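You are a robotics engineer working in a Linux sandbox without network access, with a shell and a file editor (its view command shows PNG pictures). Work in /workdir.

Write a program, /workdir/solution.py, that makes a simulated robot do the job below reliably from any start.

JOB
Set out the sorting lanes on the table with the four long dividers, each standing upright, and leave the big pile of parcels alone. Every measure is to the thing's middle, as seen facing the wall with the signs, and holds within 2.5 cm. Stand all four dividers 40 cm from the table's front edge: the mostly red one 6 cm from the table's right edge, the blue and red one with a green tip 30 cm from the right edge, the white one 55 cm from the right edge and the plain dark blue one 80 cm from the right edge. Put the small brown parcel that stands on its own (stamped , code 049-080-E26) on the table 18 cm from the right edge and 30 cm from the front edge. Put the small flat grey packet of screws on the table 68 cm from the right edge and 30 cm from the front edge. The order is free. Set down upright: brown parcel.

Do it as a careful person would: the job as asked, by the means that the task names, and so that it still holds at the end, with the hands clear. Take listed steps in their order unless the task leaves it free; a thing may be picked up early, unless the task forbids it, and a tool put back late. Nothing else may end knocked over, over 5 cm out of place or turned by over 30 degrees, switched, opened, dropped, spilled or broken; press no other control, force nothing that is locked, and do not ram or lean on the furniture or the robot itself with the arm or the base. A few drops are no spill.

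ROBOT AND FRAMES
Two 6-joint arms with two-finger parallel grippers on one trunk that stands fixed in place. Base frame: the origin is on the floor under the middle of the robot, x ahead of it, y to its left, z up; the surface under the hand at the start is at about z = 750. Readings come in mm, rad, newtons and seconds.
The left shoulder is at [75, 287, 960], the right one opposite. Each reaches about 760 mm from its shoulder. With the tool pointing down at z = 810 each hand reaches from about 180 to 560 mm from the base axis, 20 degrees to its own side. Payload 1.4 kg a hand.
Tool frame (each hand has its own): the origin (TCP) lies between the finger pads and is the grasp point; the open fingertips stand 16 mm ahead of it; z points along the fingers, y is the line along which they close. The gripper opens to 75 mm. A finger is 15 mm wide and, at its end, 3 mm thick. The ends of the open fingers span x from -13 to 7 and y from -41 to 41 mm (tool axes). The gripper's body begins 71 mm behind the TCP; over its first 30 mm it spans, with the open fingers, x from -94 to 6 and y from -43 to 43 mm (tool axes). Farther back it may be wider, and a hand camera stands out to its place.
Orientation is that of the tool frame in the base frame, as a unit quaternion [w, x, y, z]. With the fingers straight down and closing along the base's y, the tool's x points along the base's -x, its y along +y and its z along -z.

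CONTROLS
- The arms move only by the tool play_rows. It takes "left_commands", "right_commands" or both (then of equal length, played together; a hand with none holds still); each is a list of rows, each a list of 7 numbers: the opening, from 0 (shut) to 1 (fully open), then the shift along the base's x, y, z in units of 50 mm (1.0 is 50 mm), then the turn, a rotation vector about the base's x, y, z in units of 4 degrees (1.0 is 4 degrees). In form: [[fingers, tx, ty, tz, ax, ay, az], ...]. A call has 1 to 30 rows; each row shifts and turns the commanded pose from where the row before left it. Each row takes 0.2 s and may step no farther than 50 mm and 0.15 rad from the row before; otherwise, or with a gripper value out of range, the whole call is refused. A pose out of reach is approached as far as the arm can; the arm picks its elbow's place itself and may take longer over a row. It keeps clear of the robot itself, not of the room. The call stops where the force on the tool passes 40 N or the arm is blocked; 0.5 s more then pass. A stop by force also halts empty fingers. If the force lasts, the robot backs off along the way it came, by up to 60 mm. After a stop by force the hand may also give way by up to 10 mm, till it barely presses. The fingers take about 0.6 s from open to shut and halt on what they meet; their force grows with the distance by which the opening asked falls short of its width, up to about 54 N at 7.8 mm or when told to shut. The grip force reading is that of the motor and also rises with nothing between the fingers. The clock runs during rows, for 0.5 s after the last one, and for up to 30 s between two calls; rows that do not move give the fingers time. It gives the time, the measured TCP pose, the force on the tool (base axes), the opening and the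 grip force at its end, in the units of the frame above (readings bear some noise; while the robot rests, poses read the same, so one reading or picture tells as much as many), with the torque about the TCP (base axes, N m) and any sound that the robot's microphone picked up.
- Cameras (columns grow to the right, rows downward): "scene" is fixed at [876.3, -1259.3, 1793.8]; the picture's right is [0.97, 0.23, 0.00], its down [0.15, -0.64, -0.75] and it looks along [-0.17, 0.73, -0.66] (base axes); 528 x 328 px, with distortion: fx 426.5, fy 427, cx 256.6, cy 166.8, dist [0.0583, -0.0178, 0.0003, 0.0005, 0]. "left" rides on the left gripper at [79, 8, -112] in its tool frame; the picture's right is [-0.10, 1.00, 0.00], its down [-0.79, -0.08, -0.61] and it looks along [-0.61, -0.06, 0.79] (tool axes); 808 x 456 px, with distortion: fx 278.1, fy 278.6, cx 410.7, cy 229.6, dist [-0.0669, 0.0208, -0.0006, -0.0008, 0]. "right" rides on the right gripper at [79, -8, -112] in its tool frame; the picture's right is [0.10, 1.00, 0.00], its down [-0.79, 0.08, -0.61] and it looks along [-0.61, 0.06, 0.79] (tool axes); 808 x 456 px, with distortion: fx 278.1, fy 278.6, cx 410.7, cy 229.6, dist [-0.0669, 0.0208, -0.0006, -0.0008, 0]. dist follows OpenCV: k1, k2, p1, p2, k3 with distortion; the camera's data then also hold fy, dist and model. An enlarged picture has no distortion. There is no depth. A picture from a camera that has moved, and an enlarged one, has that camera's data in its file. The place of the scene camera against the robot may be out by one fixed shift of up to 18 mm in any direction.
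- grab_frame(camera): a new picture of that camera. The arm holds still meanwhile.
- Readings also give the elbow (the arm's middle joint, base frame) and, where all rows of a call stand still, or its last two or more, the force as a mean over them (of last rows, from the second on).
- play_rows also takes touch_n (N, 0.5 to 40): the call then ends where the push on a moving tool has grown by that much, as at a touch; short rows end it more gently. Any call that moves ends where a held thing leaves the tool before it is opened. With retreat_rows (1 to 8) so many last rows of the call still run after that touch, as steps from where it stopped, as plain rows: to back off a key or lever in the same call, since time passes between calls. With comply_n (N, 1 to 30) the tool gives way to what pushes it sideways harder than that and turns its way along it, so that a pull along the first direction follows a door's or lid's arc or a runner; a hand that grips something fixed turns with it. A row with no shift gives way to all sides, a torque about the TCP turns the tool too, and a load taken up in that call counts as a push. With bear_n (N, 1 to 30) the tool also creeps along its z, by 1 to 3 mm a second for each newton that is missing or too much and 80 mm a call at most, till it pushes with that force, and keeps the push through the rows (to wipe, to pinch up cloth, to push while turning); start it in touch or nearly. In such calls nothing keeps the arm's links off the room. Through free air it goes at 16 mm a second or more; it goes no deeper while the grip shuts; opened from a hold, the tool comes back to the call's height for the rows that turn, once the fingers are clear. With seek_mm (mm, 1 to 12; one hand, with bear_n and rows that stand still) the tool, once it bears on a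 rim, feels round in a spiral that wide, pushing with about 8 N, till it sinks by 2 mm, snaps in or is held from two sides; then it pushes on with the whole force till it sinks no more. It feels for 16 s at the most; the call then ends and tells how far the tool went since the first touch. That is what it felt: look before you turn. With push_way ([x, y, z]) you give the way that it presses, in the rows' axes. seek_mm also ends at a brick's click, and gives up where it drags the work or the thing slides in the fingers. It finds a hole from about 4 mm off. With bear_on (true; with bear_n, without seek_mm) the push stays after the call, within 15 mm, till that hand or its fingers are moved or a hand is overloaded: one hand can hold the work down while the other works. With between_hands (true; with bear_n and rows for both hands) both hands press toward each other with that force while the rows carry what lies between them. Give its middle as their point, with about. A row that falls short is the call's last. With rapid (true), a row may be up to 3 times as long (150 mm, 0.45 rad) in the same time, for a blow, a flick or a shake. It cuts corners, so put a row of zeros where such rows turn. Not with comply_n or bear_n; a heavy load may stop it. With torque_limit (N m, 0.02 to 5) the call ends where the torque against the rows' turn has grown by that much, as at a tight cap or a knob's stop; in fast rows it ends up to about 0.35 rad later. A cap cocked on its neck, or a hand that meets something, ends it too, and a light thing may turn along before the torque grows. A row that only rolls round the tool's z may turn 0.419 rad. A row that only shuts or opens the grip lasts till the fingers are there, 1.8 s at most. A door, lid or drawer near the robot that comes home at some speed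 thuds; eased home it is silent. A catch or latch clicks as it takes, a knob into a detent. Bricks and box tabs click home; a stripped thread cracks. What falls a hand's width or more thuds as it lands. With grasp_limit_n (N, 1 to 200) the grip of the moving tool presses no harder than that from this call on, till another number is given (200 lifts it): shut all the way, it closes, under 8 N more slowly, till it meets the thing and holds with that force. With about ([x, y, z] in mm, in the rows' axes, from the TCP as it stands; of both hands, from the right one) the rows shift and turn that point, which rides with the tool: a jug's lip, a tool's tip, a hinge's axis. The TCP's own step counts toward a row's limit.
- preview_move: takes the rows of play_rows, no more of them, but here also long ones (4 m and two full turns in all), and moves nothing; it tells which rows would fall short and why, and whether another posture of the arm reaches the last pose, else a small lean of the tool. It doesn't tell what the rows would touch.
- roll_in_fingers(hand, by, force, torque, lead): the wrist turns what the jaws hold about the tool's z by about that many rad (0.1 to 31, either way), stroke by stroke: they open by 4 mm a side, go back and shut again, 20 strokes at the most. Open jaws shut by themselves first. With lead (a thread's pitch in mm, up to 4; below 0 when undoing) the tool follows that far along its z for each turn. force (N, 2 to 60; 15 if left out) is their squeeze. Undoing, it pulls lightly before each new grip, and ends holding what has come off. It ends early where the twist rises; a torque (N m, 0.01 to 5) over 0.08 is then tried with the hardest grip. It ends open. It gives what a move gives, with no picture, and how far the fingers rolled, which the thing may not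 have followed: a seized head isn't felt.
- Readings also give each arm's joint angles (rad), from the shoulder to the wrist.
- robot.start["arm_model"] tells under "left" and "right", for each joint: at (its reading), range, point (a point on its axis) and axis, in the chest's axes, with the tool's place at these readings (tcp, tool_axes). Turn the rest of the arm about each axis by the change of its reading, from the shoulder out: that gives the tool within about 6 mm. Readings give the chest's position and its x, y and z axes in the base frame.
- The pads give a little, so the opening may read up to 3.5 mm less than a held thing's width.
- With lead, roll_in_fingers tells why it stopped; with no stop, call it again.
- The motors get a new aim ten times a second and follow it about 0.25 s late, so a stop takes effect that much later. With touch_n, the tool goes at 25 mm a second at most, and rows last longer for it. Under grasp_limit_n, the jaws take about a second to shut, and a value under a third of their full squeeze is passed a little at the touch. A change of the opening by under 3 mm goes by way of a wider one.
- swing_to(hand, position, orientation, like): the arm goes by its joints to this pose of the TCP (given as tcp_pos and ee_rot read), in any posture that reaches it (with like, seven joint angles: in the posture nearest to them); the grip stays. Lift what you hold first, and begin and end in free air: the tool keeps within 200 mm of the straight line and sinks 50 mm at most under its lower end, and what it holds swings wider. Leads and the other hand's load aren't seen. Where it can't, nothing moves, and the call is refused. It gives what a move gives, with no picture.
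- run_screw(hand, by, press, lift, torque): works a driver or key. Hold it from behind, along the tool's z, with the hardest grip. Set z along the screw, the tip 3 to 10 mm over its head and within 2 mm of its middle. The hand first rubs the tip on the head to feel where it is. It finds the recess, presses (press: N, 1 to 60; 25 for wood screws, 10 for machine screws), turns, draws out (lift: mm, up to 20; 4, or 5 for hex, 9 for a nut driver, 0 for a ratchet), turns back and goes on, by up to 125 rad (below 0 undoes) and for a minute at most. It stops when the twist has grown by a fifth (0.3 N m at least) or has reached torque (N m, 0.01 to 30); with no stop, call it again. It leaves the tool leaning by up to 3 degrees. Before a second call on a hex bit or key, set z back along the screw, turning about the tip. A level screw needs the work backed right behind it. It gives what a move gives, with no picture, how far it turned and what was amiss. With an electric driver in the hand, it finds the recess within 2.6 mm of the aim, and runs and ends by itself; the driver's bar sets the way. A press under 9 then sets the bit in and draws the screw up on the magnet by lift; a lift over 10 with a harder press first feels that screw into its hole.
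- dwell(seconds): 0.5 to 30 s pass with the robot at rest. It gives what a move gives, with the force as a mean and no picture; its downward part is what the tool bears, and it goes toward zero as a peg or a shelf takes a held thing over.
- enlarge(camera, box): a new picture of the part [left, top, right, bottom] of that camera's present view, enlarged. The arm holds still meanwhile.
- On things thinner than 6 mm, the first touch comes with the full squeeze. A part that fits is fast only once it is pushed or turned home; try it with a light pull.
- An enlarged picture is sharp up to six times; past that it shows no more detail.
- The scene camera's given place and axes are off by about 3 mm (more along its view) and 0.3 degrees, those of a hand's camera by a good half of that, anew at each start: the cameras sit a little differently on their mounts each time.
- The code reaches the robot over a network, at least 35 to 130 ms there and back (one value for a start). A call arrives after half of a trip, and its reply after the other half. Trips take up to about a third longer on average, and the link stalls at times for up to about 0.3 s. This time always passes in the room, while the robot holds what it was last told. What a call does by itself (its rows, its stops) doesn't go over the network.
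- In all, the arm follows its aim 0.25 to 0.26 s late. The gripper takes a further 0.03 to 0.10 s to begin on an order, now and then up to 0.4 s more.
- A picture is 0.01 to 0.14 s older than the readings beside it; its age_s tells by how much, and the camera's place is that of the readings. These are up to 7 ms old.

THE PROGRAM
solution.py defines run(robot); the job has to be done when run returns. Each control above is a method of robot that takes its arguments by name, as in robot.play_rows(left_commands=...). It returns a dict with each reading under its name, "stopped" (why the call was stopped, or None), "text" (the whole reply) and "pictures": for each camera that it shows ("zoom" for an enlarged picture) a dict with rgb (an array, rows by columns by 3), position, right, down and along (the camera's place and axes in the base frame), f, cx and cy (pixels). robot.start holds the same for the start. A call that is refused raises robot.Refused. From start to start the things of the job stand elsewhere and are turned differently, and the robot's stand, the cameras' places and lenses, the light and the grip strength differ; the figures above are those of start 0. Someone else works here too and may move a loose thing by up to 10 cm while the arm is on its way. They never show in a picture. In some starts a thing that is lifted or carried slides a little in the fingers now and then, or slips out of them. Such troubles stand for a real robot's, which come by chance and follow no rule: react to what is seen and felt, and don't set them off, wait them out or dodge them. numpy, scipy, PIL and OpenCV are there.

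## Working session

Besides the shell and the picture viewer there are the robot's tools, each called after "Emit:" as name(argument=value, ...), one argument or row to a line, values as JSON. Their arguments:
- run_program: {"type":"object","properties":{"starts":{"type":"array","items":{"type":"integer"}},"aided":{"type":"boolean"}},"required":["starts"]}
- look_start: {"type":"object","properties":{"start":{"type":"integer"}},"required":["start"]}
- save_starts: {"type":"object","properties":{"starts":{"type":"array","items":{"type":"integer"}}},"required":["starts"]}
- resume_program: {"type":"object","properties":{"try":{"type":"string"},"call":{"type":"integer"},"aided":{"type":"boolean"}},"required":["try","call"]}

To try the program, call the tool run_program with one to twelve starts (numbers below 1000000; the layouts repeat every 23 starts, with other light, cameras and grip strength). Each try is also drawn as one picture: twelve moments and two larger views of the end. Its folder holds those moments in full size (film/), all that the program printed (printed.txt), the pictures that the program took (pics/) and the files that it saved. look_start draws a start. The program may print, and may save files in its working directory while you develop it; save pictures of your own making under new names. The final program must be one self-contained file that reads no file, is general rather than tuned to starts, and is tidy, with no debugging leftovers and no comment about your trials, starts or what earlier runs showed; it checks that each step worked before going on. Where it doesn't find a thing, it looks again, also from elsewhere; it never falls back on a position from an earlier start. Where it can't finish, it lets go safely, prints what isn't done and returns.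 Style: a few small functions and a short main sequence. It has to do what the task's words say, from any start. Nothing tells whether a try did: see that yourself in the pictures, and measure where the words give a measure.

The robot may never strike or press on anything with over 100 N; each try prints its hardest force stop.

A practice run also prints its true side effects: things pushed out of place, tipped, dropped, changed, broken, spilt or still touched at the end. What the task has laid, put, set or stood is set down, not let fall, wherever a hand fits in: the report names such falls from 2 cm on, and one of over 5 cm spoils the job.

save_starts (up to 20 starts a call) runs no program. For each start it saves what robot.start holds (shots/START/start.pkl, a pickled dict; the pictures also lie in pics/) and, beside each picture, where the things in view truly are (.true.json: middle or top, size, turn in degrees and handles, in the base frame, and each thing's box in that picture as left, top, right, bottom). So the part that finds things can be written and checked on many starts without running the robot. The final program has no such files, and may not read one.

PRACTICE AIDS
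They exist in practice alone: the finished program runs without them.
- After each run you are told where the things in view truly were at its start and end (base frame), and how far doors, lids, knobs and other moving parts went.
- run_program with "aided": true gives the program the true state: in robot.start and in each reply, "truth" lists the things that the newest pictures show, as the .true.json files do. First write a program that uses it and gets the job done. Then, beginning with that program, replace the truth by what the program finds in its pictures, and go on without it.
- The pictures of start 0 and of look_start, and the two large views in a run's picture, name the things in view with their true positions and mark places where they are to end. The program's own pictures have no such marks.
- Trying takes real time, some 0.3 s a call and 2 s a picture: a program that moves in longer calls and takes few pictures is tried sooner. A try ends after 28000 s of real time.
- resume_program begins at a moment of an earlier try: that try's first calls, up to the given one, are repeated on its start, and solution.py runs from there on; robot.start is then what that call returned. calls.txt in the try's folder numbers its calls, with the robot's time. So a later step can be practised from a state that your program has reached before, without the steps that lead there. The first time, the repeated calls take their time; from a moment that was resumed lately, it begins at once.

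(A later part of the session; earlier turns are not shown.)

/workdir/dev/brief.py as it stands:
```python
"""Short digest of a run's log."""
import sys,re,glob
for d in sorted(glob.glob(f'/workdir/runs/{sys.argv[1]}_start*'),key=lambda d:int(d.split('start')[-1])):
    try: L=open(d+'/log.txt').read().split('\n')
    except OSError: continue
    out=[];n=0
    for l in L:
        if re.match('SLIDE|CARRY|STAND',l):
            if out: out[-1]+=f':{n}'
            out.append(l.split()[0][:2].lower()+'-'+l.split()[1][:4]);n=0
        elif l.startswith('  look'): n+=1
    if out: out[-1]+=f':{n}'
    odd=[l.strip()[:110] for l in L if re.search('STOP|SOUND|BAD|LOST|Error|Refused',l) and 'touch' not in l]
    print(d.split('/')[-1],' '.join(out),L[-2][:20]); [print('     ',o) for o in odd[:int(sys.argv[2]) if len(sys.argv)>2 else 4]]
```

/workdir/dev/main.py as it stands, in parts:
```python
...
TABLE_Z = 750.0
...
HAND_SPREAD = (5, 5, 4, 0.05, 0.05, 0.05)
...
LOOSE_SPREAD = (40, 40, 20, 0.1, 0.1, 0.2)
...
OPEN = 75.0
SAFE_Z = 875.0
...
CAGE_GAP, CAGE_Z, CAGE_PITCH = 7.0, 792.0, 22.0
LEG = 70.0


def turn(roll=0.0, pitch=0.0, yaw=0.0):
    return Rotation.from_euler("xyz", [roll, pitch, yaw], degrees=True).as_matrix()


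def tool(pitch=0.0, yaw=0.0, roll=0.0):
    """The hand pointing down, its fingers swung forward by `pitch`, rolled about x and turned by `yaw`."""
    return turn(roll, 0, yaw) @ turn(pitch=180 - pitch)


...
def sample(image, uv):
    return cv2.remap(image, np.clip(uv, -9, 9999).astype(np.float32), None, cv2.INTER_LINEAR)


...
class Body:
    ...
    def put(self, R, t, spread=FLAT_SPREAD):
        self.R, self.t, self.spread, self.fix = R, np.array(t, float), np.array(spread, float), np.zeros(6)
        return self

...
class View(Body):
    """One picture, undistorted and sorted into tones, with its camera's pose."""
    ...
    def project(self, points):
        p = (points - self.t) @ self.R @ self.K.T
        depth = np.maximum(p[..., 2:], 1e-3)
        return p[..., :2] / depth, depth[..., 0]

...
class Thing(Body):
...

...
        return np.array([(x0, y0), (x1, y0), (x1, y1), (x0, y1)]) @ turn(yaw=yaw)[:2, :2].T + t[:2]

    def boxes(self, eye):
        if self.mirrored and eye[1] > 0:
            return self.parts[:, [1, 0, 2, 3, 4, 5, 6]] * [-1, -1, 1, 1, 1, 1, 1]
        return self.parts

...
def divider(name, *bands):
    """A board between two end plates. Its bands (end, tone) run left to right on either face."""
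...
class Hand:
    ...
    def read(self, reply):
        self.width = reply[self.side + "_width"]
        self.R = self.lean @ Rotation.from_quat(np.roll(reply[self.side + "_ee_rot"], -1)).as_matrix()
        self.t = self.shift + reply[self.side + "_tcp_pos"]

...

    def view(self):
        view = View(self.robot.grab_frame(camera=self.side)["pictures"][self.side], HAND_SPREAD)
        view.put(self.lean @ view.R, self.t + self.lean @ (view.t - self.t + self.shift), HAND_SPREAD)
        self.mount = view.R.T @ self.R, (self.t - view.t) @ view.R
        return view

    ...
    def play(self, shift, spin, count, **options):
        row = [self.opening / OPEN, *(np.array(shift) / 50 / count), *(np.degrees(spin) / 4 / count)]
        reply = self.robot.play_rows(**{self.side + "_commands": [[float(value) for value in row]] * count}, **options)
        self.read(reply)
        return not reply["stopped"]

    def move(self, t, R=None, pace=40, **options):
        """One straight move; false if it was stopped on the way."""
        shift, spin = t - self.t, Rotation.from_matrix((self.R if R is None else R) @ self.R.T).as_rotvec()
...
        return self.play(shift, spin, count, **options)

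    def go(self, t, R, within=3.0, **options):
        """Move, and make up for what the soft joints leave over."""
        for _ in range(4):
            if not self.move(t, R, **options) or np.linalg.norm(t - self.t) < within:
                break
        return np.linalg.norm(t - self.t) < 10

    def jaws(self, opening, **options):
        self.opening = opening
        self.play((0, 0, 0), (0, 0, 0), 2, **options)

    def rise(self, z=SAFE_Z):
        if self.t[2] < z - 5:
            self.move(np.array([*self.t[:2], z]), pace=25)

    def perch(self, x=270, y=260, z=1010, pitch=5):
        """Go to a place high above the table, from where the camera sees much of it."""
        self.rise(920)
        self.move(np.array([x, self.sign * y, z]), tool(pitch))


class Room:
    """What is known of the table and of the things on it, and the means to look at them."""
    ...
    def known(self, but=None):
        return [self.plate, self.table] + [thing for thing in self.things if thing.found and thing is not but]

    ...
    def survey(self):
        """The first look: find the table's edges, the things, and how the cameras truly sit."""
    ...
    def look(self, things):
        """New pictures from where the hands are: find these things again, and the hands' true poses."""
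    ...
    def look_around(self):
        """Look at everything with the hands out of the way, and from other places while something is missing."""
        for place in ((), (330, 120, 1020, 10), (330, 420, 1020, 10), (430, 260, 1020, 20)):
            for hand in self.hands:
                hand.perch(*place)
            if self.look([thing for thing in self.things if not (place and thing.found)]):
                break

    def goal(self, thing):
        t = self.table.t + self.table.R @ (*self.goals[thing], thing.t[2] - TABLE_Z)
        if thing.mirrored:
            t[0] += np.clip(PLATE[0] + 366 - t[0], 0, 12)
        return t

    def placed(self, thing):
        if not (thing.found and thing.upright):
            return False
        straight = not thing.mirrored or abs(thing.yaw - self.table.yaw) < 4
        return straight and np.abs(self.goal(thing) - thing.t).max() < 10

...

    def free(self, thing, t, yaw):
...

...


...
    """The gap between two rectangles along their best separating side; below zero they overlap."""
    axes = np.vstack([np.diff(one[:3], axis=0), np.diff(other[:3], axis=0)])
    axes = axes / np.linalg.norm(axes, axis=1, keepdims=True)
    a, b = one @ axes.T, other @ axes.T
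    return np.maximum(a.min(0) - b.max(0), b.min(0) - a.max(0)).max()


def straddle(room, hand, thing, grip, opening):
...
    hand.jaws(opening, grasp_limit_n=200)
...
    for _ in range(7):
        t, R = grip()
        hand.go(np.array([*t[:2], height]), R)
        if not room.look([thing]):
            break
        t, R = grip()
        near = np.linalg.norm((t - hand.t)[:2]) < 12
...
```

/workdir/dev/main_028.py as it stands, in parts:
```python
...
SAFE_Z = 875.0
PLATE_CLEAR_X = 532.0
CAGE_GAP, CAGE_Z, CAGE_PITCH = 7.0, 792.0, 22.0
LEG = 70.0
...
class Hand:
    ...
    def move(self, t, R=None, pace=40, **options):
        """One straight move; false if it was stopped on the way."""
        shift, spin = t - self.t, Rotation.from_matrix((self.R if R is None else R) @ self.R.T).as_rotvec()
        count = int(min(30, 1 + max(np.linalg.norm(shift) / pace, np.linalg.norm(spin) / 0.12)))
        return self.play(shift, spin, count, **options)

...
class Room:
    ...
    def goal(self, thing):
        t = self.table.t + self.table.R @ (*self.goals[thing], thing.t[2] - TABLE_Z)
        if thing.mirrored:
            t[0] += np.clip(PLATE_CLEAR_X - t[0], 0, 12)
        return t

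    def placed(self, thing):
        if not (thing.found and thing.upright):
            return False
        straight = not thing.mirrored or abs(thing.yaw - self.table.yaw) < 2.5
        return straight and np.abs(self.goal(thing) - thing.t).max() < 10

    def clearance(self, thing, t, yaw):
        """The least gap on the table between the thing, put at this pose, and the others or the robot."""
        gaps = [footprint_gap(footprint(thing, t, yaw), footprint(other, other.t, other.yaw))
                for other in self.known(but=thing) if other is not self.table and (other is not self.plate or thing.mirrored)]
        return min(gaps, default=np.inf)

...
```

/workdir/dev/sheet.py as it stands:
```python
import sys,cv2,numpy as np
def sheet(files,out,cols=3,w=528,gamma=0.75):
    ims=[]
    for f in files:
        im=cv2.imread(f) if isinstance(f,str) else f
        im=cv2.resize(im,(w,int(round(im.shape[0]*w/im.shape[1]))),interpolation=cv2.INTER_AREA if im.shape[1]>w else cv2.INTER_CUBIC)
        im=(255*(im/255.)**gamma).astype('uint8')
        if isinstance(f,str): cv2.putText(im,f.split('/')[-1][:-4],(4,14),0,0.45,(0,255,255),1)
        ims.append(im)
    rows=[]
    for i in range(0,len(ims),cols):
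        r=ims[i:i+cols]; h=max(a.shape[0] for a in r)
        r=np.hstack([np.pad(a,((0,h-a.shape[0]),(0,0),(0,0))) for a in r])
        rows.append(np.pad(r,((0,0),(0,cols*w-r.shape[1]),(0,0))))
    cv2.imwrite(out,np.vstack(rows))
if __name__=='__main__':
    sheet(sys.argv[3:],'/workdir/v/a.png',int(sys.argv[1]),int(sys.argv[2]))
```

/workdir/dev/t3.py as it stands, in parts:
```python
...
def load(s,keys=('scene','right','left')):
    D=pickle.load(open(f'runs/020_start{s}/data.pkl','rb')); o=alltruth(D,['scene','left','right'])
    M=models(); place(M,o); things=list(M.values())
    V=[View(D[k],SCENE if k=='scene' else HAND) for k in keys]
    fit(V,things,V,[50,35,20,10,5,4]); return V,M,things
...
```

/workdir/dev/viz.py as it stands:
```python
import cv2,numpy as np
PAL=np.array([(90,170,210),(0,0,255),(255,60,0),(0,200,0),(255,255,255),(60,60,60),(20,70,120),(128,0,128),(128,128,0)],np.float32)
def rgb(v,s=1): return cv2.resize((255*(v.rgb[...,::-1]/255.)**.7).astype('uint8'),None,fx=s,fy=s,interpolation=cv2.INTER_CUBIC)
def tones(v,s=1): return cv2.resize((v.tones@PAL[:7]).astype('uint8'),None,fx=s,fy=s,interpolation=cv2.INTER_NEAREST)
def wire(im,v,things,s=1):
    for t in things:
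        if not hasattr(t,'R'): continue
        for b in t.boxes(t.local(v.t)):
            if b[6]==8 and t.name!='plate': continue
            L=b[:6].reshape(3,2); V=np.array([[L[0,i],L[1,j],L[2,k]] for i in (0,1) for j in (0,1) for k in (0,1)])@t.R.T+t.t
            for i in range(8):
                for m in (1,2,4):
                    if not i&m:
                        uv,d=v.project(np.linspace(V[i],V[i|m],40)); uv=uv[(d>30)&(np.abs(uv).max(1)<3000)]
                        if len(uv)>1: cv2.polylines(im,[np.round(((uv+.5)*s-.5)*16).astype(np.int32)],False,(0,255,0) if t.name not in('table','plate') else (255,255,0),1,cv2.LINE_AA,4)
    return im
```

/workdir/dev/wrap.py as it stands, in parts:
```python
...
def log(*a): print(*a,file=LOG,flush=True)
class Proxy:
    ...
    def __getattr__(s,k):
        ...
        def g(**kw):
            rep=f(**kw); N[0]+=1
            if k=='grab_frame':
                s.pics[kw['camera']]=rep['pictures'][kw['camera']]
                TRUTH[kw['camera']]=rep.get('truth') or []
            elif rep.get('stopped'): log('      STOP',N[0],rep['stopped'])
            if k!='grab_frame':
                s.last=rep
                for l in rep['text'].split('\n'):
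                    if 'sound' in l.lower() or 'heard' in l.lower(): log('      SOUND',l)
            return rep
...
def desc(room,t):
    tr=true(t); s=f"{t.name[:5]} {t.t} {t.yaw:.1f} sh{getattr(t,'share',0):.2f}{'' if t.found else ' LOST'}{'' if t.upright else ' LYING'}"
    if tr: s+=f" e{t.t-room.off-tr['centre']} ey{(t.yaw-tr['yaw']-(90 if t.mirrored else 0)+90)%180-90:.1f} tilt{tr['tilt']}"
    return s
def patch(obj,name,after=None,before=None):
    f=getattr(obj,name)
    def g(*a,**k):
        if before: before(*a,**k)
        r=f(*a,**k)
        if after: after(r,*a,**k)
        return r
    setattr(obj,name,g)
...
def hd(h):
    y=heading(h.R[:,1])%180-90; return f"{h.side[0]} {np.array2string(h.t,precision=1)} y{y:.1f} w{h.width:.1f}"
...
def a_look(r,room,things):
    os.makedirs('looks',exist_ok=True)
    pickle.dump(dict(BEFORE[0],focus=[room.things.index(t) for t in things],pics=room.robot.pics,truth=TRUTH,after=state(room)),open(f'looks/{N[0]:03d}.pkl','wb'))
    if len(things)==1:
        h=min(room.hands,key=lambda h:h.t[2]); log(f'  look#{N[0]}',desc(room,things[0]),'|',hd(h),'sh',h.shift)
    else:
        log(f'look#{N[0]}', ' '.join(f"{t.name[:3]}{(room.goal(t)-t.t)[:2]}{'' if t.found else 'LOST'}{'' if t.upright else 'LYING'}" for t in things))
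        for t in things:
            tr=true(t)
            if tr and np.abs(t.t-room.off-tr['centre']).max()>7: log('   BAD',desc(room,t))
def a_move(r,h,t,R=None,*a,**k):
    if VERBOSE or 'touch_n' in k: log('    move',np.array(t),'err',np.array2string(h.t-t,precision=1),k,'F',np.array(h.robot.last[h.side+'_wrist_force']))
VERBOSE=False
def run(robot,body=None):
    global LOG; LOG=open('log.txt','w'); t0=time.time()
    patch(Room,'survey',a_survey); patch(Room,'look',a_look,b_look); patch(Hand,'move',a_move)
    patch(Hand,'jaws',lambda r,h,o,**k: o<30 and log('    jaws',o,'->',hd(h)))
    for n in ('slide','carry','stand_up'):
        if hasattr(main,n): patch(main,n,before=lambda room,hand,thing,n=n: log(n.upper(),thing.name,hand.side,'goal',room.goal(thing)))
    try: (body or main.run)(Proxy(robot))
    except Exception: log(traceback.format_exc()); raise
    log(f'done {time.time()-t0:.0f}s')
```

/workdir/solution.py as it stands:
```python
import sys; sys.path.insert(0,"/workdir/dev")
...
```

View /workdir/v/a.png

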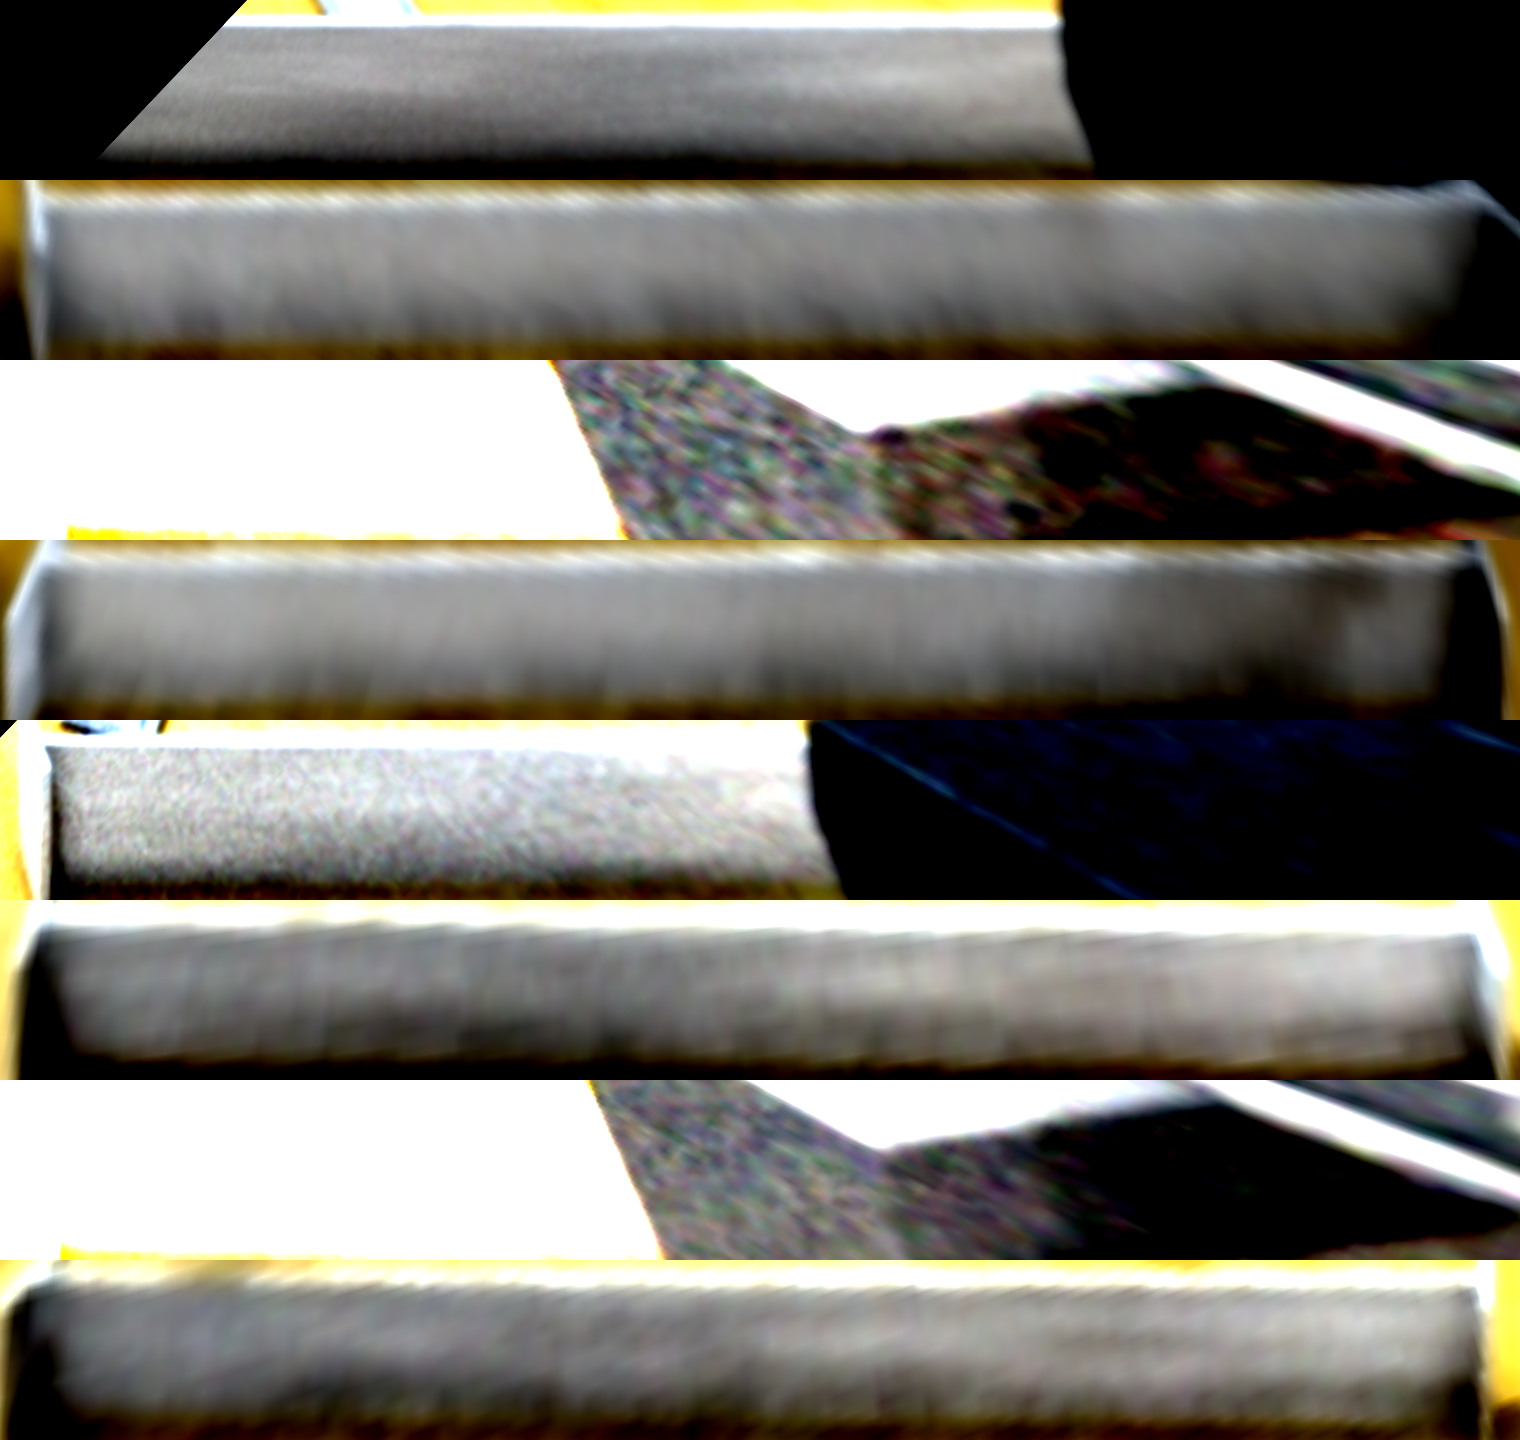

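```bash
cd /workdir && cp dev/main.py dev/main_028.py && python3 - <<'E'
s=open('dev/main.py').read()
i=s.index('    def clearance(self, thing, t, yaw):')
head=s[:i]
head=head.replace('''        count = int(min(30, 1 + max(np.linalg.norm(shift) / pace, np.linalg.norm(spin) / 0.12)))
        return self.play(shift, spin, count, **options)''','''        count = int(min(30, 1 + max(np.linalg.norm(shift), 330 * np.linalg.norm(spin)) / pace))
        return self.play(shift, spin, count, **options)''')
head=head.replace("abs(thing.yaw - self.table.yaw) < 2.5","abs(thing.yaw - self.table.yaw) < 4")
tail='''    def clearance(self, thing, outline):
        """The least gap on the table between this outline and all things but the one."""
        return min((gap(outline, other.outline(other.t, other.yaw)) for other in self.known(but=thing)[2:]), default=np.inf)

    def free(self, thing, t, yaw):
        """Whether the thing can go straight to this pose without coming nearer to the others than it may."""
        gaps = [self.clearance(thing, thing.outline(thing.t + share * (t - thing.t), thing.yaw + share * (yaw - thing.yaw)))
                for share in np.linspace(0, 1, 20)]
        return min(gaps[1:]) > np.clip(gaps[0] - 2, -12, 4)

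    def elbow_room(self, thing, t, R, opening):
        """How near the hand, at this pose, comes to the other things and to the robot's base plate."""
        half = opening / 2
        rings = [(-13, 7, half + 3, 16), (-30, 7, half + 14, -20), (-60, 7, half + 24, -55),
                 (-94, 6, 45, -71), (-94, 6, 45, -101), (55, 100, 25, -100)]
        points = np.array([(x, side * y, z) for *span, y, z in rings for x in np.linspace(*span, 4) for side in (-1, 0, 1)])
        others = [other for other in self.known(but=thing) if other is not self.table]
        local = [(other.local(points @ R.T + t), other.hull) for other in others]
        return min(np.maximum(hull[0::2] - p, p - hull[1::2]).max(1).min() for p, hull in local)


def gap(one, other):
    """The gap between two rectangles along their best separating side; below zero they overlap."""
    axes = np.vstack([np.diff(one[:3], axis=0), np.diff(other[:3], axis=0)])
    axes = axes / np.linalg.norm(axes, axis=1, keepdims=True)
    a, b = one @ axes.T, other @ axes.T
    return np.maximum(a.min(0) - b.max(0), b.min(0) - a.max(0)).max()


def straddle(room, hand, thing, grip, opening):
    """Bring the open fingers down beside the thing, to the pose that grip() gives for it as it now lies."""
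    hand.jaws(opening, grasp_limit_n=200)
    height, low = SAFE_Z + 20, False
    for _ in range(7):
        t, R = grip()
        hand.go(np.array([*t[:2], height]), R)
        if not room.look([thing]):
            break
        t, R = grip()
        near = np.linalg.norm((t - hand.t)[:2]) < 12
        if near and low and hand.go(np.array([*t[:2], height]), R, 1.0):
            hand.move(t, R, pace=10, touch_n=14)
            if hand.t[2] < t[2] + 22 and hand.go(t, R) and room.look([thing]) and np.abs(grip()[0] - hand.t).max() < 10:
                return True
            near = False
        height, low = t[2] + 60 if near else SAFE_Z, near
        hand.rise(height)
    return False


def carry(room, hand, thing):
    """Pick the parcel or the packet up, only just off the table if the way is free, and set it down at its place."""
    def grip():
        return thing.t + (0, 0, 15), tool(10, thing.yaw)

    if not straddle(room, hand, thing, grip, OPEN):
        return
    if thing is room.packet:
        # The fingertips must get under the bag's seam, so they go down to the table.
        hand.move(hand.t - (0, 0, 20), pace=4, touch_n=8)
    hand.jaws(0, grasp_limit_n=18)
    if hand.width > 30:
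        lift = np.array([0, 0, 16 if room.free(thing, room.goal(thing), room.table.yaw) else 100])
        spin = turn(yaw=room.table.yaw - thing.yaw)
        t, R = room.goal(thing) + spin @ (hand.t - thing.t), spin @ hand.R
        if hand.go(hand.t + lift, hand.R, pace=10) and hand.go(t + lift, R, pace=15):
            hand.go(t - (0, 0, 1), R, pace=8)
    hand.jaws(OPEN)


def next_leg(room, board):
    """The next pose on a standing divider's way: straight for its place, else ahead or sideways first."""
    miss, yaw = room.goal(board) - board.t, board.yaw + np.clip(room.table.yaw - board.yaw, -8, 8)
    if np.abs(miss).max() < 5 and abs(room.table.yaw - board.yaw) < 2:
        return None
    near_end = board.t - turn(yaw=board.yaw) @ (366, 0, 0)
    if abs(near_end[1]) > PLATE[1] - 20 and abs(board.t[1] + miss[1]) < PLATE[1] - 60:
        short = PLATE[0] + 22 - near_end[0]
        miss = short * np.array([1, 0.25 * np.sign(near_end[1]), 0]) if short > 8 else np.array([max(miss[0], 0), miss[1], 0])
    for way in (miss, miss * (1, 0, 0), miss * (0, 1, 0)):
        leg = way * min(1, LEG / max(np.linalg.norm(way), 1))
        if (way is miss or np.linalg.norm(leg) > 5) and room.free(board, board.t + leg, yaw):
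            return board.t + leg, yaw
    return None


def drag(hand, board, t, yaw):
    """One leg with the board between the fingers. It follows lengthwise, and its far end sideways, only while
    a twist of the hand wedges it; so each leg ahead or back also swings the far end a little."""
    held = (hand.t - board.t) @ turn(yaw=board.yaw)
    ahead, aside, _ = (t - board.t) @ turn(yaw=board.yaw)
    far = aside + 366 * np.radians(yaw - board.yaw)
    swing = np.copysign(max(abs(far) * (abs(far) > 8), max(0.25 * abs(ahead), 6) * (abs(ahead) > 4)), far)
    yaw += np.degrees((swing - far) / 366)
    twist = np.sign(swing) * np.clip(3.2 + 2.8 * (hand.width - 5.9), 3, 9)
    hand.move(hand.t, tool(CAGE_PITCH, board.yaw + twist), pace=8)
    place = t + turn(yaw=yaw) @ (held[0], held[1], min(hand.t[2], CAGE_Z) - t[2])
    hand.move(place, tool(CAGE_PITCH, yaw + twist), pace=12)
    board.put(turn(yaw=yaw), t)


def slide(room, hand, board):
    """Slide a standing divider between nearly shut fingers, which hold it upright without squeezing the thin board."""
    def pose(along):
        return board.t + turn(yaw=board.yaw) @ (along, 0, CAGE_Z - board.t[2]), tool(CAGE_PITCH, board.yaw)

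    reach = min(hand.reach(t[1]) - t[0] for t in (board.t, room.goal(board)))
    spots = np.clip(reach, -240, -120) + np.array([0, -20, -40, 20, -60, -80, -100])
    along = max(spots, key=lambda along: min(room.elbow_room(board, *pose(along), 30), 8))
    if not straddle(room, hand, board, lambda: pose(along), 30):
        return
    for _ in range(3):
        hand.jaws(14)
        hand.jaws(CAGE_GAP)
        if hand.width < CAGE_GAP:
            break
    for _ in range(10):
        leg, held = next_leg(room, board), (hand.t - board.t) @ turn(yaw=board.yaw)
        if leg is None or abs(held[1]) > 15 or abs(held[0] - along) > 60:
            break
        drag(hand, board, *leg)
        if not (room.look([board]) and board.upright):
            break
    hand.move(hand.t, tool(CAGE_PITCH, board.yaw), pace=8)
    hand.jaws(30)


def movable(room, thing):
    if not thing.mirrored:
        return room.clearance(thing, thing.outline(room.goal(thing), room.table.yaw)) > 25 and thing.upright
    return thing.upright and next_leg(room, thing) is not None


def run(robot):
    room = Room(robot)
    room.survey()
    tries = dict.fromkeys(room.goals, 0)
    while True:
        todo = [thing for thing in room.goals if thing.found and not room.placed(thing) and tries[thing] < 5]
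        thing = next((thing for thing in todo if movable(room, thing)), None)
        if thing is None:
            break
        tries[thing] += 1
        hand = room.hands[int(thing.t[1] + room.goal(thing)[1] > 0)]
        (slide if thing.mirrored else carry)(room, hand, thing)
        hand.rise()
        hand.jaws(OPEN)
        room.look_around()
    for thing in room.goals:
        if not room.placed(thing):
            print(f"Not done: the {thing.name} is not at its place.")
'''
head=head.replace('''    def boxes(self, eye):''','''    def outline(self, t, yaw):
        """The corners of its outline on the table, for this place and turn."""
        (x0, x1), (y0, y1) = self.hull[:2], self.hull[2:4] if self.upright else self.hull[4:]
        return np.array([(x0, y0), (x1, y0), (x1, y1), (x0, y1)]) @ turn(yaw=yaw)[:2, :2].T + t[:2]

    def boxes(self, eye):''')
head=head.replace('''    def view(self):
        view = View(self.robot.grab''','''    def reach(self, y):
        """How far ahead the hand can work at the table, with its fingers swung forward."""
        return 105 + np.sqrt(max(495 ** 2 - (y - 300 * self.sign) ** 2, 0))

    def view(self):
        view = View(self.robot.grab''')
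head=head.replace("PLATE_CLEAR_X = 532.0\n","PLATE = (166.0, 432.0)  # the front and the half width of the robot's base plate\n")
head=head.replace("np.clip(PLATE_CLEAR_X - t[0], 0, 12)","np.clip(PLATE[0] + 366 - t[0], 0, 12)")
open('dev/main.py','w').write(head+tail)
E
cat > dev/x1.py <<'E'
"""Close-ups of a lying divider."""
import sys,pickle; sys.path.insert(0,'/workdir/dev')
import wrap,main
from main import *
def body(robot):
    room=Room(robot); room.survey()
    b=[t for t in room.things if not t.upright][0]; wrap.log(b.R.round(2).tolist())
    hand=room.hands[int(b.t[1]>0)]; out=[]
    for x,z,p in ((420,960,0),(520,900,15),(600,860,30)):
        y=b.t[1]+np.tan(np.radians(b.yaw))*(x-b.t[0])
        hand.go(np.array([x,y,z]),tool(p,b.yaw)); room.look([b])
        v=hand.view(); far=b.t+b.R[:,0]*np.sign(b.R[0,0])*350; uv=v.project(far)[0]
        box=[int(c) for c in (max(uv[0]-70,0),max(uv[1]-40,0),min(uv[0]+70,807),min(uv[1]+40,455))]
        out.append(dict(zoom=robot.enlarge(camera=hand.side,box=box)['pictures'],pic=robot.pics[hand.side],R=v.R,t=v.t,b=(b.R,b.t)))
    pickle.dump(out,open('close.pkl','wb'))
def run(robot): wrap.run(robot,body)
E
printf 'import sys; sys.path.insert(0,"/workdir/dev")\nfrom x1 import run\n' > solution.py
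```

```text
(no output)
```

Emit:
run_program(
  starts=[19,21,44],
  aided=true,
)

```text
start 19: the program ran to its end; ended at 37 s after 34 calls; force stops 0; side effects: none; picture: runs/029_start19/film.png
truly, at the start (base frame, mm): divider middle [656.0, -307.0, 786.0], turned -92.0 degrees; sorting table top [795.0, 0.0, 750.0], turned -90.0 degrees; parcel middle [350.0, -210.0, 790.0], turned 0.0 degrees; green-tipped divider middle [595.0, 7.0, 786.0], turned -90.0 degrees; divider middle [443.0, 117.0, 761.0], turned -180.0 degrees; screw packet middle [385.0, 269.0, 758.0], turned -69.0 degrees; divider middle [606.0, 422.0, 786.0], turned -90.0 degrees
truly, at the end (base frame, mm): divider middle [656.0, -307.0, 786.0], turned -92.0 degrees; sorting table top [795.0, 0.0, 750.0], turned -90.0 degrees; parcel middle [350.0, -210.0, 790.0], turned 0.0 degrees; green-tipped divider middle [595.0, 7.0, 786.0], turned -90.0 degrees; divider middle [443.0, 117.0, 761.0], turned -180.0 degrees; screw packet middle [385.0, 269.0, 758.0], turned -69.0 degrees; divider middle [606.0, 422.0, 786.0], turned -90.0 degrees

start 21: the program ran to its end; ended at 34 s after 32 calls; force stops 0; side effects: none; picture: runs/029_start21/film.png
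truly, at the start (base frame, mm): divider middle [695.0, -366.0, 786.0], turned -90.0 degrees; sorting table top [795.0, 0.0, 750.0], turned -90.0 degrees; parcel middle [350.0, -210.0, 790.0], turned 0.0 degrees; green-tipped divider middle [541.0, -38.0, 786.0], turned -90.0 degrees; divider middle [598.0, 191.0, 771.0], turned -63.0 degrees; screw packet middle [528.0, 289.0, 758.0], turned -171.0 degrees; divider middle [476.0, 484.0, 786.0], turned -90.0 degrees
truly, at the end (base frame, mm): divider middle [695.0, -366.0, 786.0], turned -90.0 degrees; sorting table top [795.0, 0.0, 750.0], turned -90.0 degrees; parcel middle [350.0, -210.0, 790.0], turned 0.0 degrees; green-tipped divider middle [541.0, -38.0, 786.0], turned -90.0 degrees; divider middle [598.0, 191.0, 771.0], turned -63.0 degrees; screw packet middle [528.0, 289.0, 758.0], turned -171.0 degrees; divider middle [476.0, 484.0, 786.0], turned -90.0 degrees

start 44: the program ran to its end; ended at 32 s after 30 calls; force stops 0; side effects: none; picture: runs/029_start44/film.png
truly, at the start (base frame, mm): divider middle [695.0, -366.0, 786.0], turned -90.0 degrees; sorting table top [795.0, 0.0, 750.0], turned -90.0 degrees; parcel middle [350.0, -210.0, 790.0], turned 0.0 degrees; green-tipped divider middle [541.0, -38.0, 786.0], turned -90.0 degrees; divider middle [598.0, 191.0, 771.0], turned -63.0 degrees; screw packet middle [528.0, 289.0, 758.0], turned -171.0 degrees; divider middle [476.0, 484.0, 786.0], turned -90.0 degrees
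truly, at the end (base frame, mm): divider middle [695.0, -366.0, 786.0], turned -90.0 degrees; sorting table top [795.0, 0.0, 750.0], turned -90.0 degrees; parcel middle [350.0, -210.0, 790.0], turned 0.0 degrees; green-tipped divider middle [541.0, -38.0, 786.0], turned -90.0 degrees; divider middle [598.0, 191.0, 771.0], turned -63.0 degrees; screw packet middle [528.0, 289.0, 758.0], turned -171.0 degrees; divider middle [476.0, 484.0, 786.0], turned -90.0 degrees
```

```bash
cd /workdir && for s in 19 21 44; do tail -5 runs/029_start$s/log.txt | cut -c1-150; done; cat > dev/t11.py <<'E'
import sys,pickle,glob; sys.path.insert(0,'/workdir/dev')
from replay import *
ims=[];zs=[]
for s in (19,21,44):
    C=pickle.load(open(f'runs/029_start{s}/close.pkl','rb'))
    for c in C[:2]:
        v=View(c['pic'],HAND_SPREAD).put(c['R'],c['t']); R,t=c['b']
        ax=R[:,0]*np.sign(R[0,0]); n=R[:,1]*np.sign(R[2,1]); u=np.cross(n,ax)
        X,Z=np.meshgrid(np.arange(-380,380,1/1.5),np.arange(45,-45,-1/1.2))
        im=sample(v.rgb,v.project(t+X[...,None]*ax+Z[...,None]*u+2.5*n)[0])[...,::-1]; m=np.median(im[20:90,600:1050],(0,1))
        ims.append(np.clip((im/m-1)*450+128,0,255).astype('uint8'))
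    zs.append(cv2.resize(C[2]['zoom']['zoom']['rgb'][...,::-1],(380,220),interpolation=cv2.INTER_AREA))
cv2.imwrite('v/a.png',np.vstack(ims+[np.hstack(zs)]))
E
python3 dev/t11.py
```

```text
[[0.99, -0.03, 0.13], [0.13, 0.01, -0.99], [0.03, 1.0, 0.02]]
  look#17 white [443. 107. 760.] 7.6 sh0.93 LYING e[-2. -1. -1.] ey-82.4 tilt90 | l [412.  109.1 960.5] y7.4 w74.9 sh [  1. -10.  -1.]
  look#24 white [444. 107. 760.] 7.5 sh0.94 LYING e[-1. -1. -1.] ey-82.5 tilt90 | l [517.1 114.5 900.4] y7.5 w74.9 sh [ -3. -12.   2.]
  look#32 white [444. 108. 759.] 7.6 sh0.93 LYING e[-1. -1. -2.] ey-82.4 tilt90 | l [598.4 132.5 863.2] y8.5 w74.9 sh [-6. -9.  5.]
done 86s
[[-1.0, 0.0, -0.09], [-0.09, 0.01, 1.0], [0.0, 1.0, -0.01]]
  look#14 white [591. 197. 770.] 5.3 sh0.89 LYING e[-1.  3. -1.] ey-21.7 tilt90 | l [420.9 185.5 960.8] y5.6 w75.0 sh [-3.  8. -2.]
  look#23 white [591. 197. 770.] 5.3 sh0.90 LYING e[-1.  3. -1.] ey-21.7 tilt90 | l [516.8 190.7 894.2] y4.9 w75.0 sh [-6.  7. -5.]
  look#30 white [591. 197. 770.] 5.3 sh0.91 LYING e[-1.  3. -1.] ey-21.7 tilt90 | l [599.5 198.9 855.4] y5.1 w75.0 sh [-6.  6. -7.]
done 87s
[[-1.0, 0.0, -0.08], [-0.08, -0.0, 1.0], [0.0, 1.0, 0.0]]
  look#14 white [593. 194. 770.] 4.9 sh0.93 LYING e[ 0.  2. -1.] ey-22.1 tilt90 | l [420.8 182.  960.8] y4.9 w75.0 sh [-1.  8. -2.]
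  look#21 white [593. 195. 770.] 4.9 sh0.93 LYING e[ 0.  2. -1.] ey-22.1 tilt90 | l [516.2 185.8 896.7] y4.2 w75.0 sh [-4.  5. -4.]
  look#28 white [593. 194. 770.] 4.9 sh0.94 LYING e[ 0.  1. -1.] ey-22.1 tilt90 | l [601.7 194.1 858. ] y4.8 w75.0 sh [-4.  4. -8.]
done 85s
```

View /workdir/v/a.png

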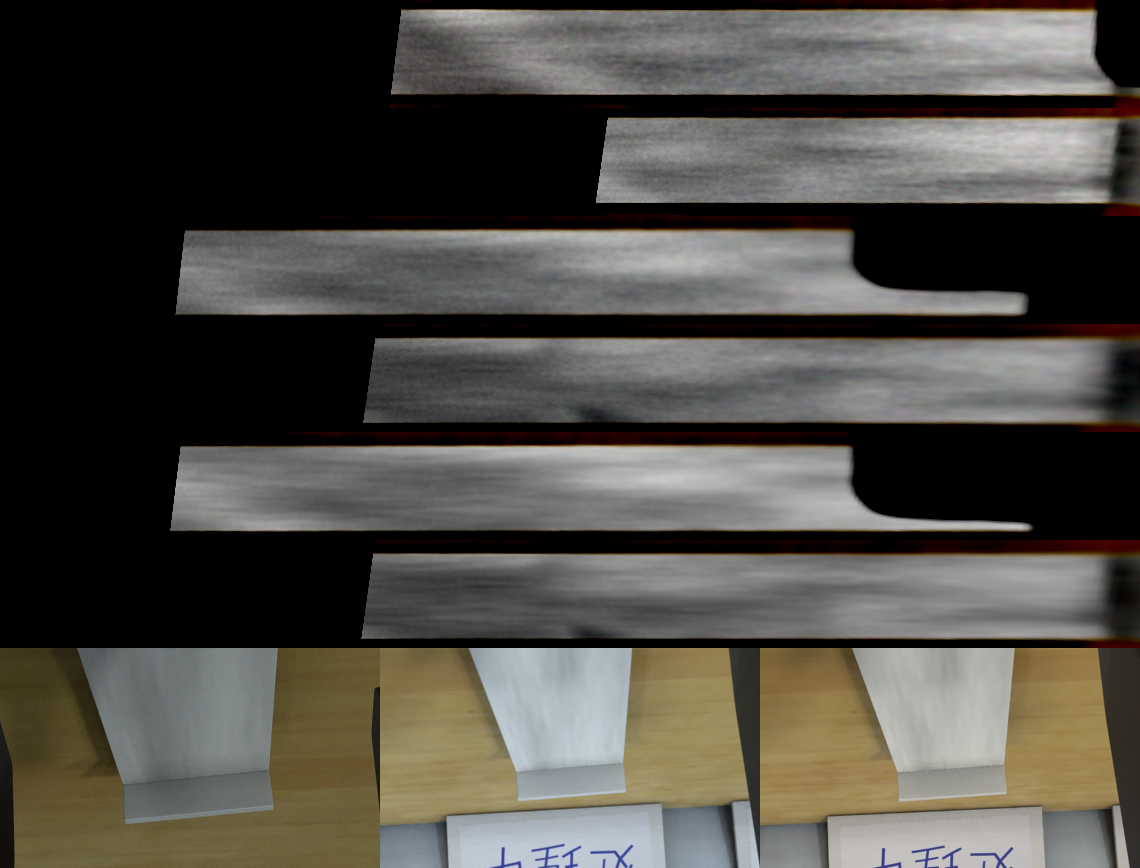

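```bash
cd /workdir && python3 - <<'E'
s=open('dev/main.py').read()
i=s.index('def movable(room, thing):')
head=s[:i]
head=head.replace('''    def outline(self, t, yaw):
        """The corners of its outline on the table, for this place and turn."""
        (x0, x1), (y0, y1) = self.hull[:2], self.hull[2:4] if self.upright else self.hull[4:]
''','''    def outline(self, t, yaw, span=None):
        """The corners of its outline on the table for this place and turn, or of a strip with another span."""
        (x0, x1), (y0, y1) = self.hull[:2], span or (self.hull[2:4] if self.upright else self.hull[4:])
''')
head=head.replace('''def carry(room, hand, thing):
    """Pick the parcel or the packet up, only just off the table if the way is free, and set it down at its place."""
    def grip():
        return thing.t + (0, 0, 15), tool(10, thing.yaw)

''','''def carry(room, thing):
    """Pick the parcel or the packet up, only just off the table if the way is free, and set it down at its place."""
    def grip():
        return thing.t + (0, 0, 15), tool(10, thing.yaw)

    hand = room.hand_for(thing.t, room.goal(thing))
''')
head=head.replace("def slide(room, hand, board):","def slide(room, board):")
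head=head.replace("    reach = min(hand.reach(t[1])","    hand = room.hand_for(board.t, room.goal(board))\n    reach = min(hand.reach(t[1])")
head=head.replace('''    def goal(self, thing):''','''    def hand_for(self, *places):
        return self.hands[int(np.mean(places, 0)[1] > 0)]

    def goal(self, thing):''')
tail='''def lying_frame(board):
    """The axes of a lying divider: along it away from the robot, to its left, and up from its face."""
    along, up = board.R[:, 0] * np.sign(board.R[0, 0]), board.R[:, 1] * np.sign(board.R[2, 1])
    return np.array([along, np.cross(up, along), up]).T


def spare_room(room, board, t, yaw):
    """What a lying divider would have to spare there: it lands beyond its foot, and the hand leans out beyond its top."""
    side = np.sign(board.R[1, 2])
    return room.clearance(board, board.outline(t, yaw, (-93 * side, 160 * side)))


def free_lane(room, board):
    """A place nearby where the lying divider can be stood up."""
    x, y, _ = room.goal(board)
    places = [np.array([max(x, PLATE[0] + 390), room.table.t[1] + across, LYING_Z]) for across in range(60, 1000, 10)]
    return max(places, key=lambda t: 20 * min(spare_room(room, board, t, room.table.yaw), 20) - abs(t[1] - board.t[1]) - 0.9 * abs(t[1] - y))


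def lay_out(room, board):
    """Take a fallen divider across its width, draw it onto the table and lay it flat in a free lane."""
    def pose(along, side, roll, outward):
        # The jaws are hardly wider than the board: one finger goes down beside it first, and the hand rolls about that.
        frame = lying_frame(board)
        R = frame @ tool(15, 0, -side * roll)
        tip = board.t + frame @ (along, side * (OPEN / 2 + outward), -10)
        tip[2] = max(tip[2], TABLE_Z + 4)
        return tip - R @ (0, side * OPEN / 2, 16), R

    def bring(t, frame):
        return hand.go(t + frame @ held[0], frame @ held[1], pace=10)

    lane = free_lane(room, board)
    hand = room.hand_for(board.t, lane)
    reach = min(hand.reach(t[1]) - t[0] for t in (board.t, lane))
    spots = [(min(reach, 0) + along, side) for along in (0, -20, 20, *range(-40, -160, -20)) for side in (-1, 1)]
    spot = max(spots, key=lambda spot: min(room.elbow_room(board, *pose(*spot, *lean), OPEN) for lean in ((15, 8), (0, 0))).clip(max=4))
    if not straddle(room, hand, board, lambda: pose(*spot, 15, 8), OPEN):
        return
    hand.go(*pose(*spot, 15, -4), pace=5)
    hand.move(*pose(*spot, 0, -8), pace=8)
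    hand.move(hand.t - (0, 0, 20), pace=4, touch_n=8)
    hand.jaws(0, grasp_limit_n=14)
    if hand.width > 62 and room.look([board]):
        frame, t = lying_frame(board), board.t
        held = (hand.t - t) @ frame, frame.T @ hand.R
        front = room.table.t[0]
        for x in (front - 25, max(front, PLATE[0]) + 40):
            near_end = t - 366 * frame[:, 0]
            if near_end[0] < max(front, PLATE[0]) + 15:
                t = t + frame[:, 0] * max(x - near_end[0], 0) / frame[0, 0]
                t[2] = LYING_Z + 6 + 366 * frame[2, 0]
                bring(t, frame)
        board.put(board.R, t)
        z = LYING_Z + (10 if room.free(board, lane, room.table.yaw) else 95)
        if bring(np.array([*t[:2], z]), turn(yaw=board.yaw)) and bring(np.array([*lane[:2], z]), room.table.R):
            bring(lane - (0, 0, 1), room.table.R)
        board.put(room.table.R @ frame.T @ board.R, lane, LOOSE_SPREAD)
    hand.jaws(OPEN)


def roll_up(room, board):
    """Put a finger under the top edge of a lying divider and roll it onto its feet, between the open fingers."""
    def pose(tilt, inward):
        lane, R = turn(yaw=board.yaw), tool(CAGE_PITCH, board.yaw, -side * tilt / 2)
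        foot = np.array([*board.t[:2], TABLE_Z]) + lane @ (along, -36 * side, 0)
        top = foot + lane @ turn(-side * tilt) @ (0, -21 * side, 72)
        return top - R @ (0, 15 * side, 0) - lane @ (0, inward * side, 0), R

    side = np.sign(board.R[1, 2])
    wrist = board.t + (0, 150 * side, 0)
    hand = room.hand_for(wrist)
    along = min(0, min(hand.reach(t[1]) - t[0] for t in (board.t, wrist)))
    if not straddle(room, hand, board, lambda: pose(90, -24), 36):
        return
    hand.go(*pose(90, 3), pace=6)
    for tilt in (75, 60, 45, 30, 15, 0):
        if not hand.move(*pose(tilt, 8), pace=8):
            break
    board.put(turn(yaw=board.yaw), (*(board.t - (0, 57 * side, 0))[:2], TABLE_Z + 36))


def next_step(room, thing):
    """What can be done now to bring the thing nearer to its place, if anything."""
    if not thing.found or room.placed(thing):
        return None
    if not thing.mirrored:
        return carry if room.clearance(thing, thing.outline(room.goal(thing), room.table.yaw)) > 25 else None
    if thing.upright:
        return slide if next_leg(room, thing) else None
    near_end = thing.t - 366 * lying_frame(thing)[:, 0]
    settled = near_end[0] > max(room.table.t[0], PLATE[0]) + 8 and abs(thing.t[2] - LYING_Z) < 8
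    return roll_up if settled and spare_room(room, thing, thing.t, thing.yaw) > 0 else lay_out


def run(robot):
    room = Room(robot)
    room.survey()
    tries = dict.fromkeys(room.goals, 0)
    while True:
        steps = [(thing, next_step(room, thing)) for thing in room.goals if tries[thing] < 7]
        thing, step = next(((thing, step) for thing, step in steps if step), (None, None))
        if not step:
            break
        tries[thing] += 1
        step(room, thing)
        for hand in room.hands:
            hand.rise()
        room.look_around()
    for thing in room.goals:
        if not room.placed(thing):
            print(f"Not done: the {thing.name} is not at its place.")
'''
head=head.replace("LEG = 70.0\n","LEG = 70.0\nLYING_Z = TABLE_Z + 21\n")
head=head.replace('''        self.rise(920)
        self.move(np.array([x, self.sign * y, z]), tool(pitch))''','''        self.rise(920)
        self.opening = OPEN
        self.move(np.array([x, self.sign * y, z]), tool(pitch))''')
open('dev/main.py','w').write(head+tail)
w=open('dev/wrap.py').read()
w=w.replace("""    for n in ('slide','carry','stand_up'):
        if hasattr(main,n): patch(main,n,before=lambda room,hand,thing,n=n: log(n.upper(),thing.name,hand.side,'goal',room.goal(thing)))""","""    for n in ('slide','carry','lay_out','roll_up'):
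        if hasattr(main,n): patch(main,n,before=lambda room,thing,n=n: log(n.upper(),thing.name,'goal',room.goal(thing)))""")
w=w.replace("if VERBOSE or 'touch_n' in k: log('    move',np.array(t),'err',np.array2string(h.t-t,precision=1),k,'F',np.array(h.robot.last[h.side+'_wrist_force']))","if VERBOSE and h.t[2]<870 or 'touch_n' in k: log(f'    move#{N[0]}',np.array(t),'err',h.t-t,'T' if 'touch_n' in k else '','F',np.array(h.robot.last[h.side+'_wrist_force']),f'w{h.width:.1f}')")
w=w.replace("lambda r,h,o,**k: o<30 and","lambda r,h,o,**k: o<10 and").replace("log('      STOP',N[0],rep['stopped'])","log('      STOP',N[0],'touch' if 'as much as was asked' in rep['stopped'] else rep['stopped'][:150])")
w=w.replace(""",'|',hd(h),'sh',h.shift)""",""",'|',hd(h))""")
open('dev/wrap.py','w').write(w)
b=open('dev/brief.py').read().replace("SLIDE|CARRY|STAND","SLIDE|CARRY|LAY_|ROLL_")
open('dev/brief.py','w').write(b)
E
cat > dev/x2.py <<'E'
"""Only the righting of a fallen divider."""
import sys,pickle; sys.path.insert(0,'/workdir/dev')
import wrap,main
from main import *
def body(robot):
    wrap.VERBOSE=True
    room=Room(robot); room.survey()
    b=[t for t in room.things if not t.upright][0]; wrap.log('top',b.R[:,2].round(2).tolist(),'lane',free_lane(room,b))
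    for k in range(3):
        step=main.next_step(room,b)
        if b.upright or not step: break
        step(room,b)
        for h in room.hands: h.rise()
        room.look_around(); wrap.log('NOW',wrap.desc(room,b))
def run(robot): wrap.run(robot,body)
E
printf 'import sys; sys.path.insert(0,"/workdir/dev")\nfrom x2 import run\n' > solution.py
```

```text
(no output)
```

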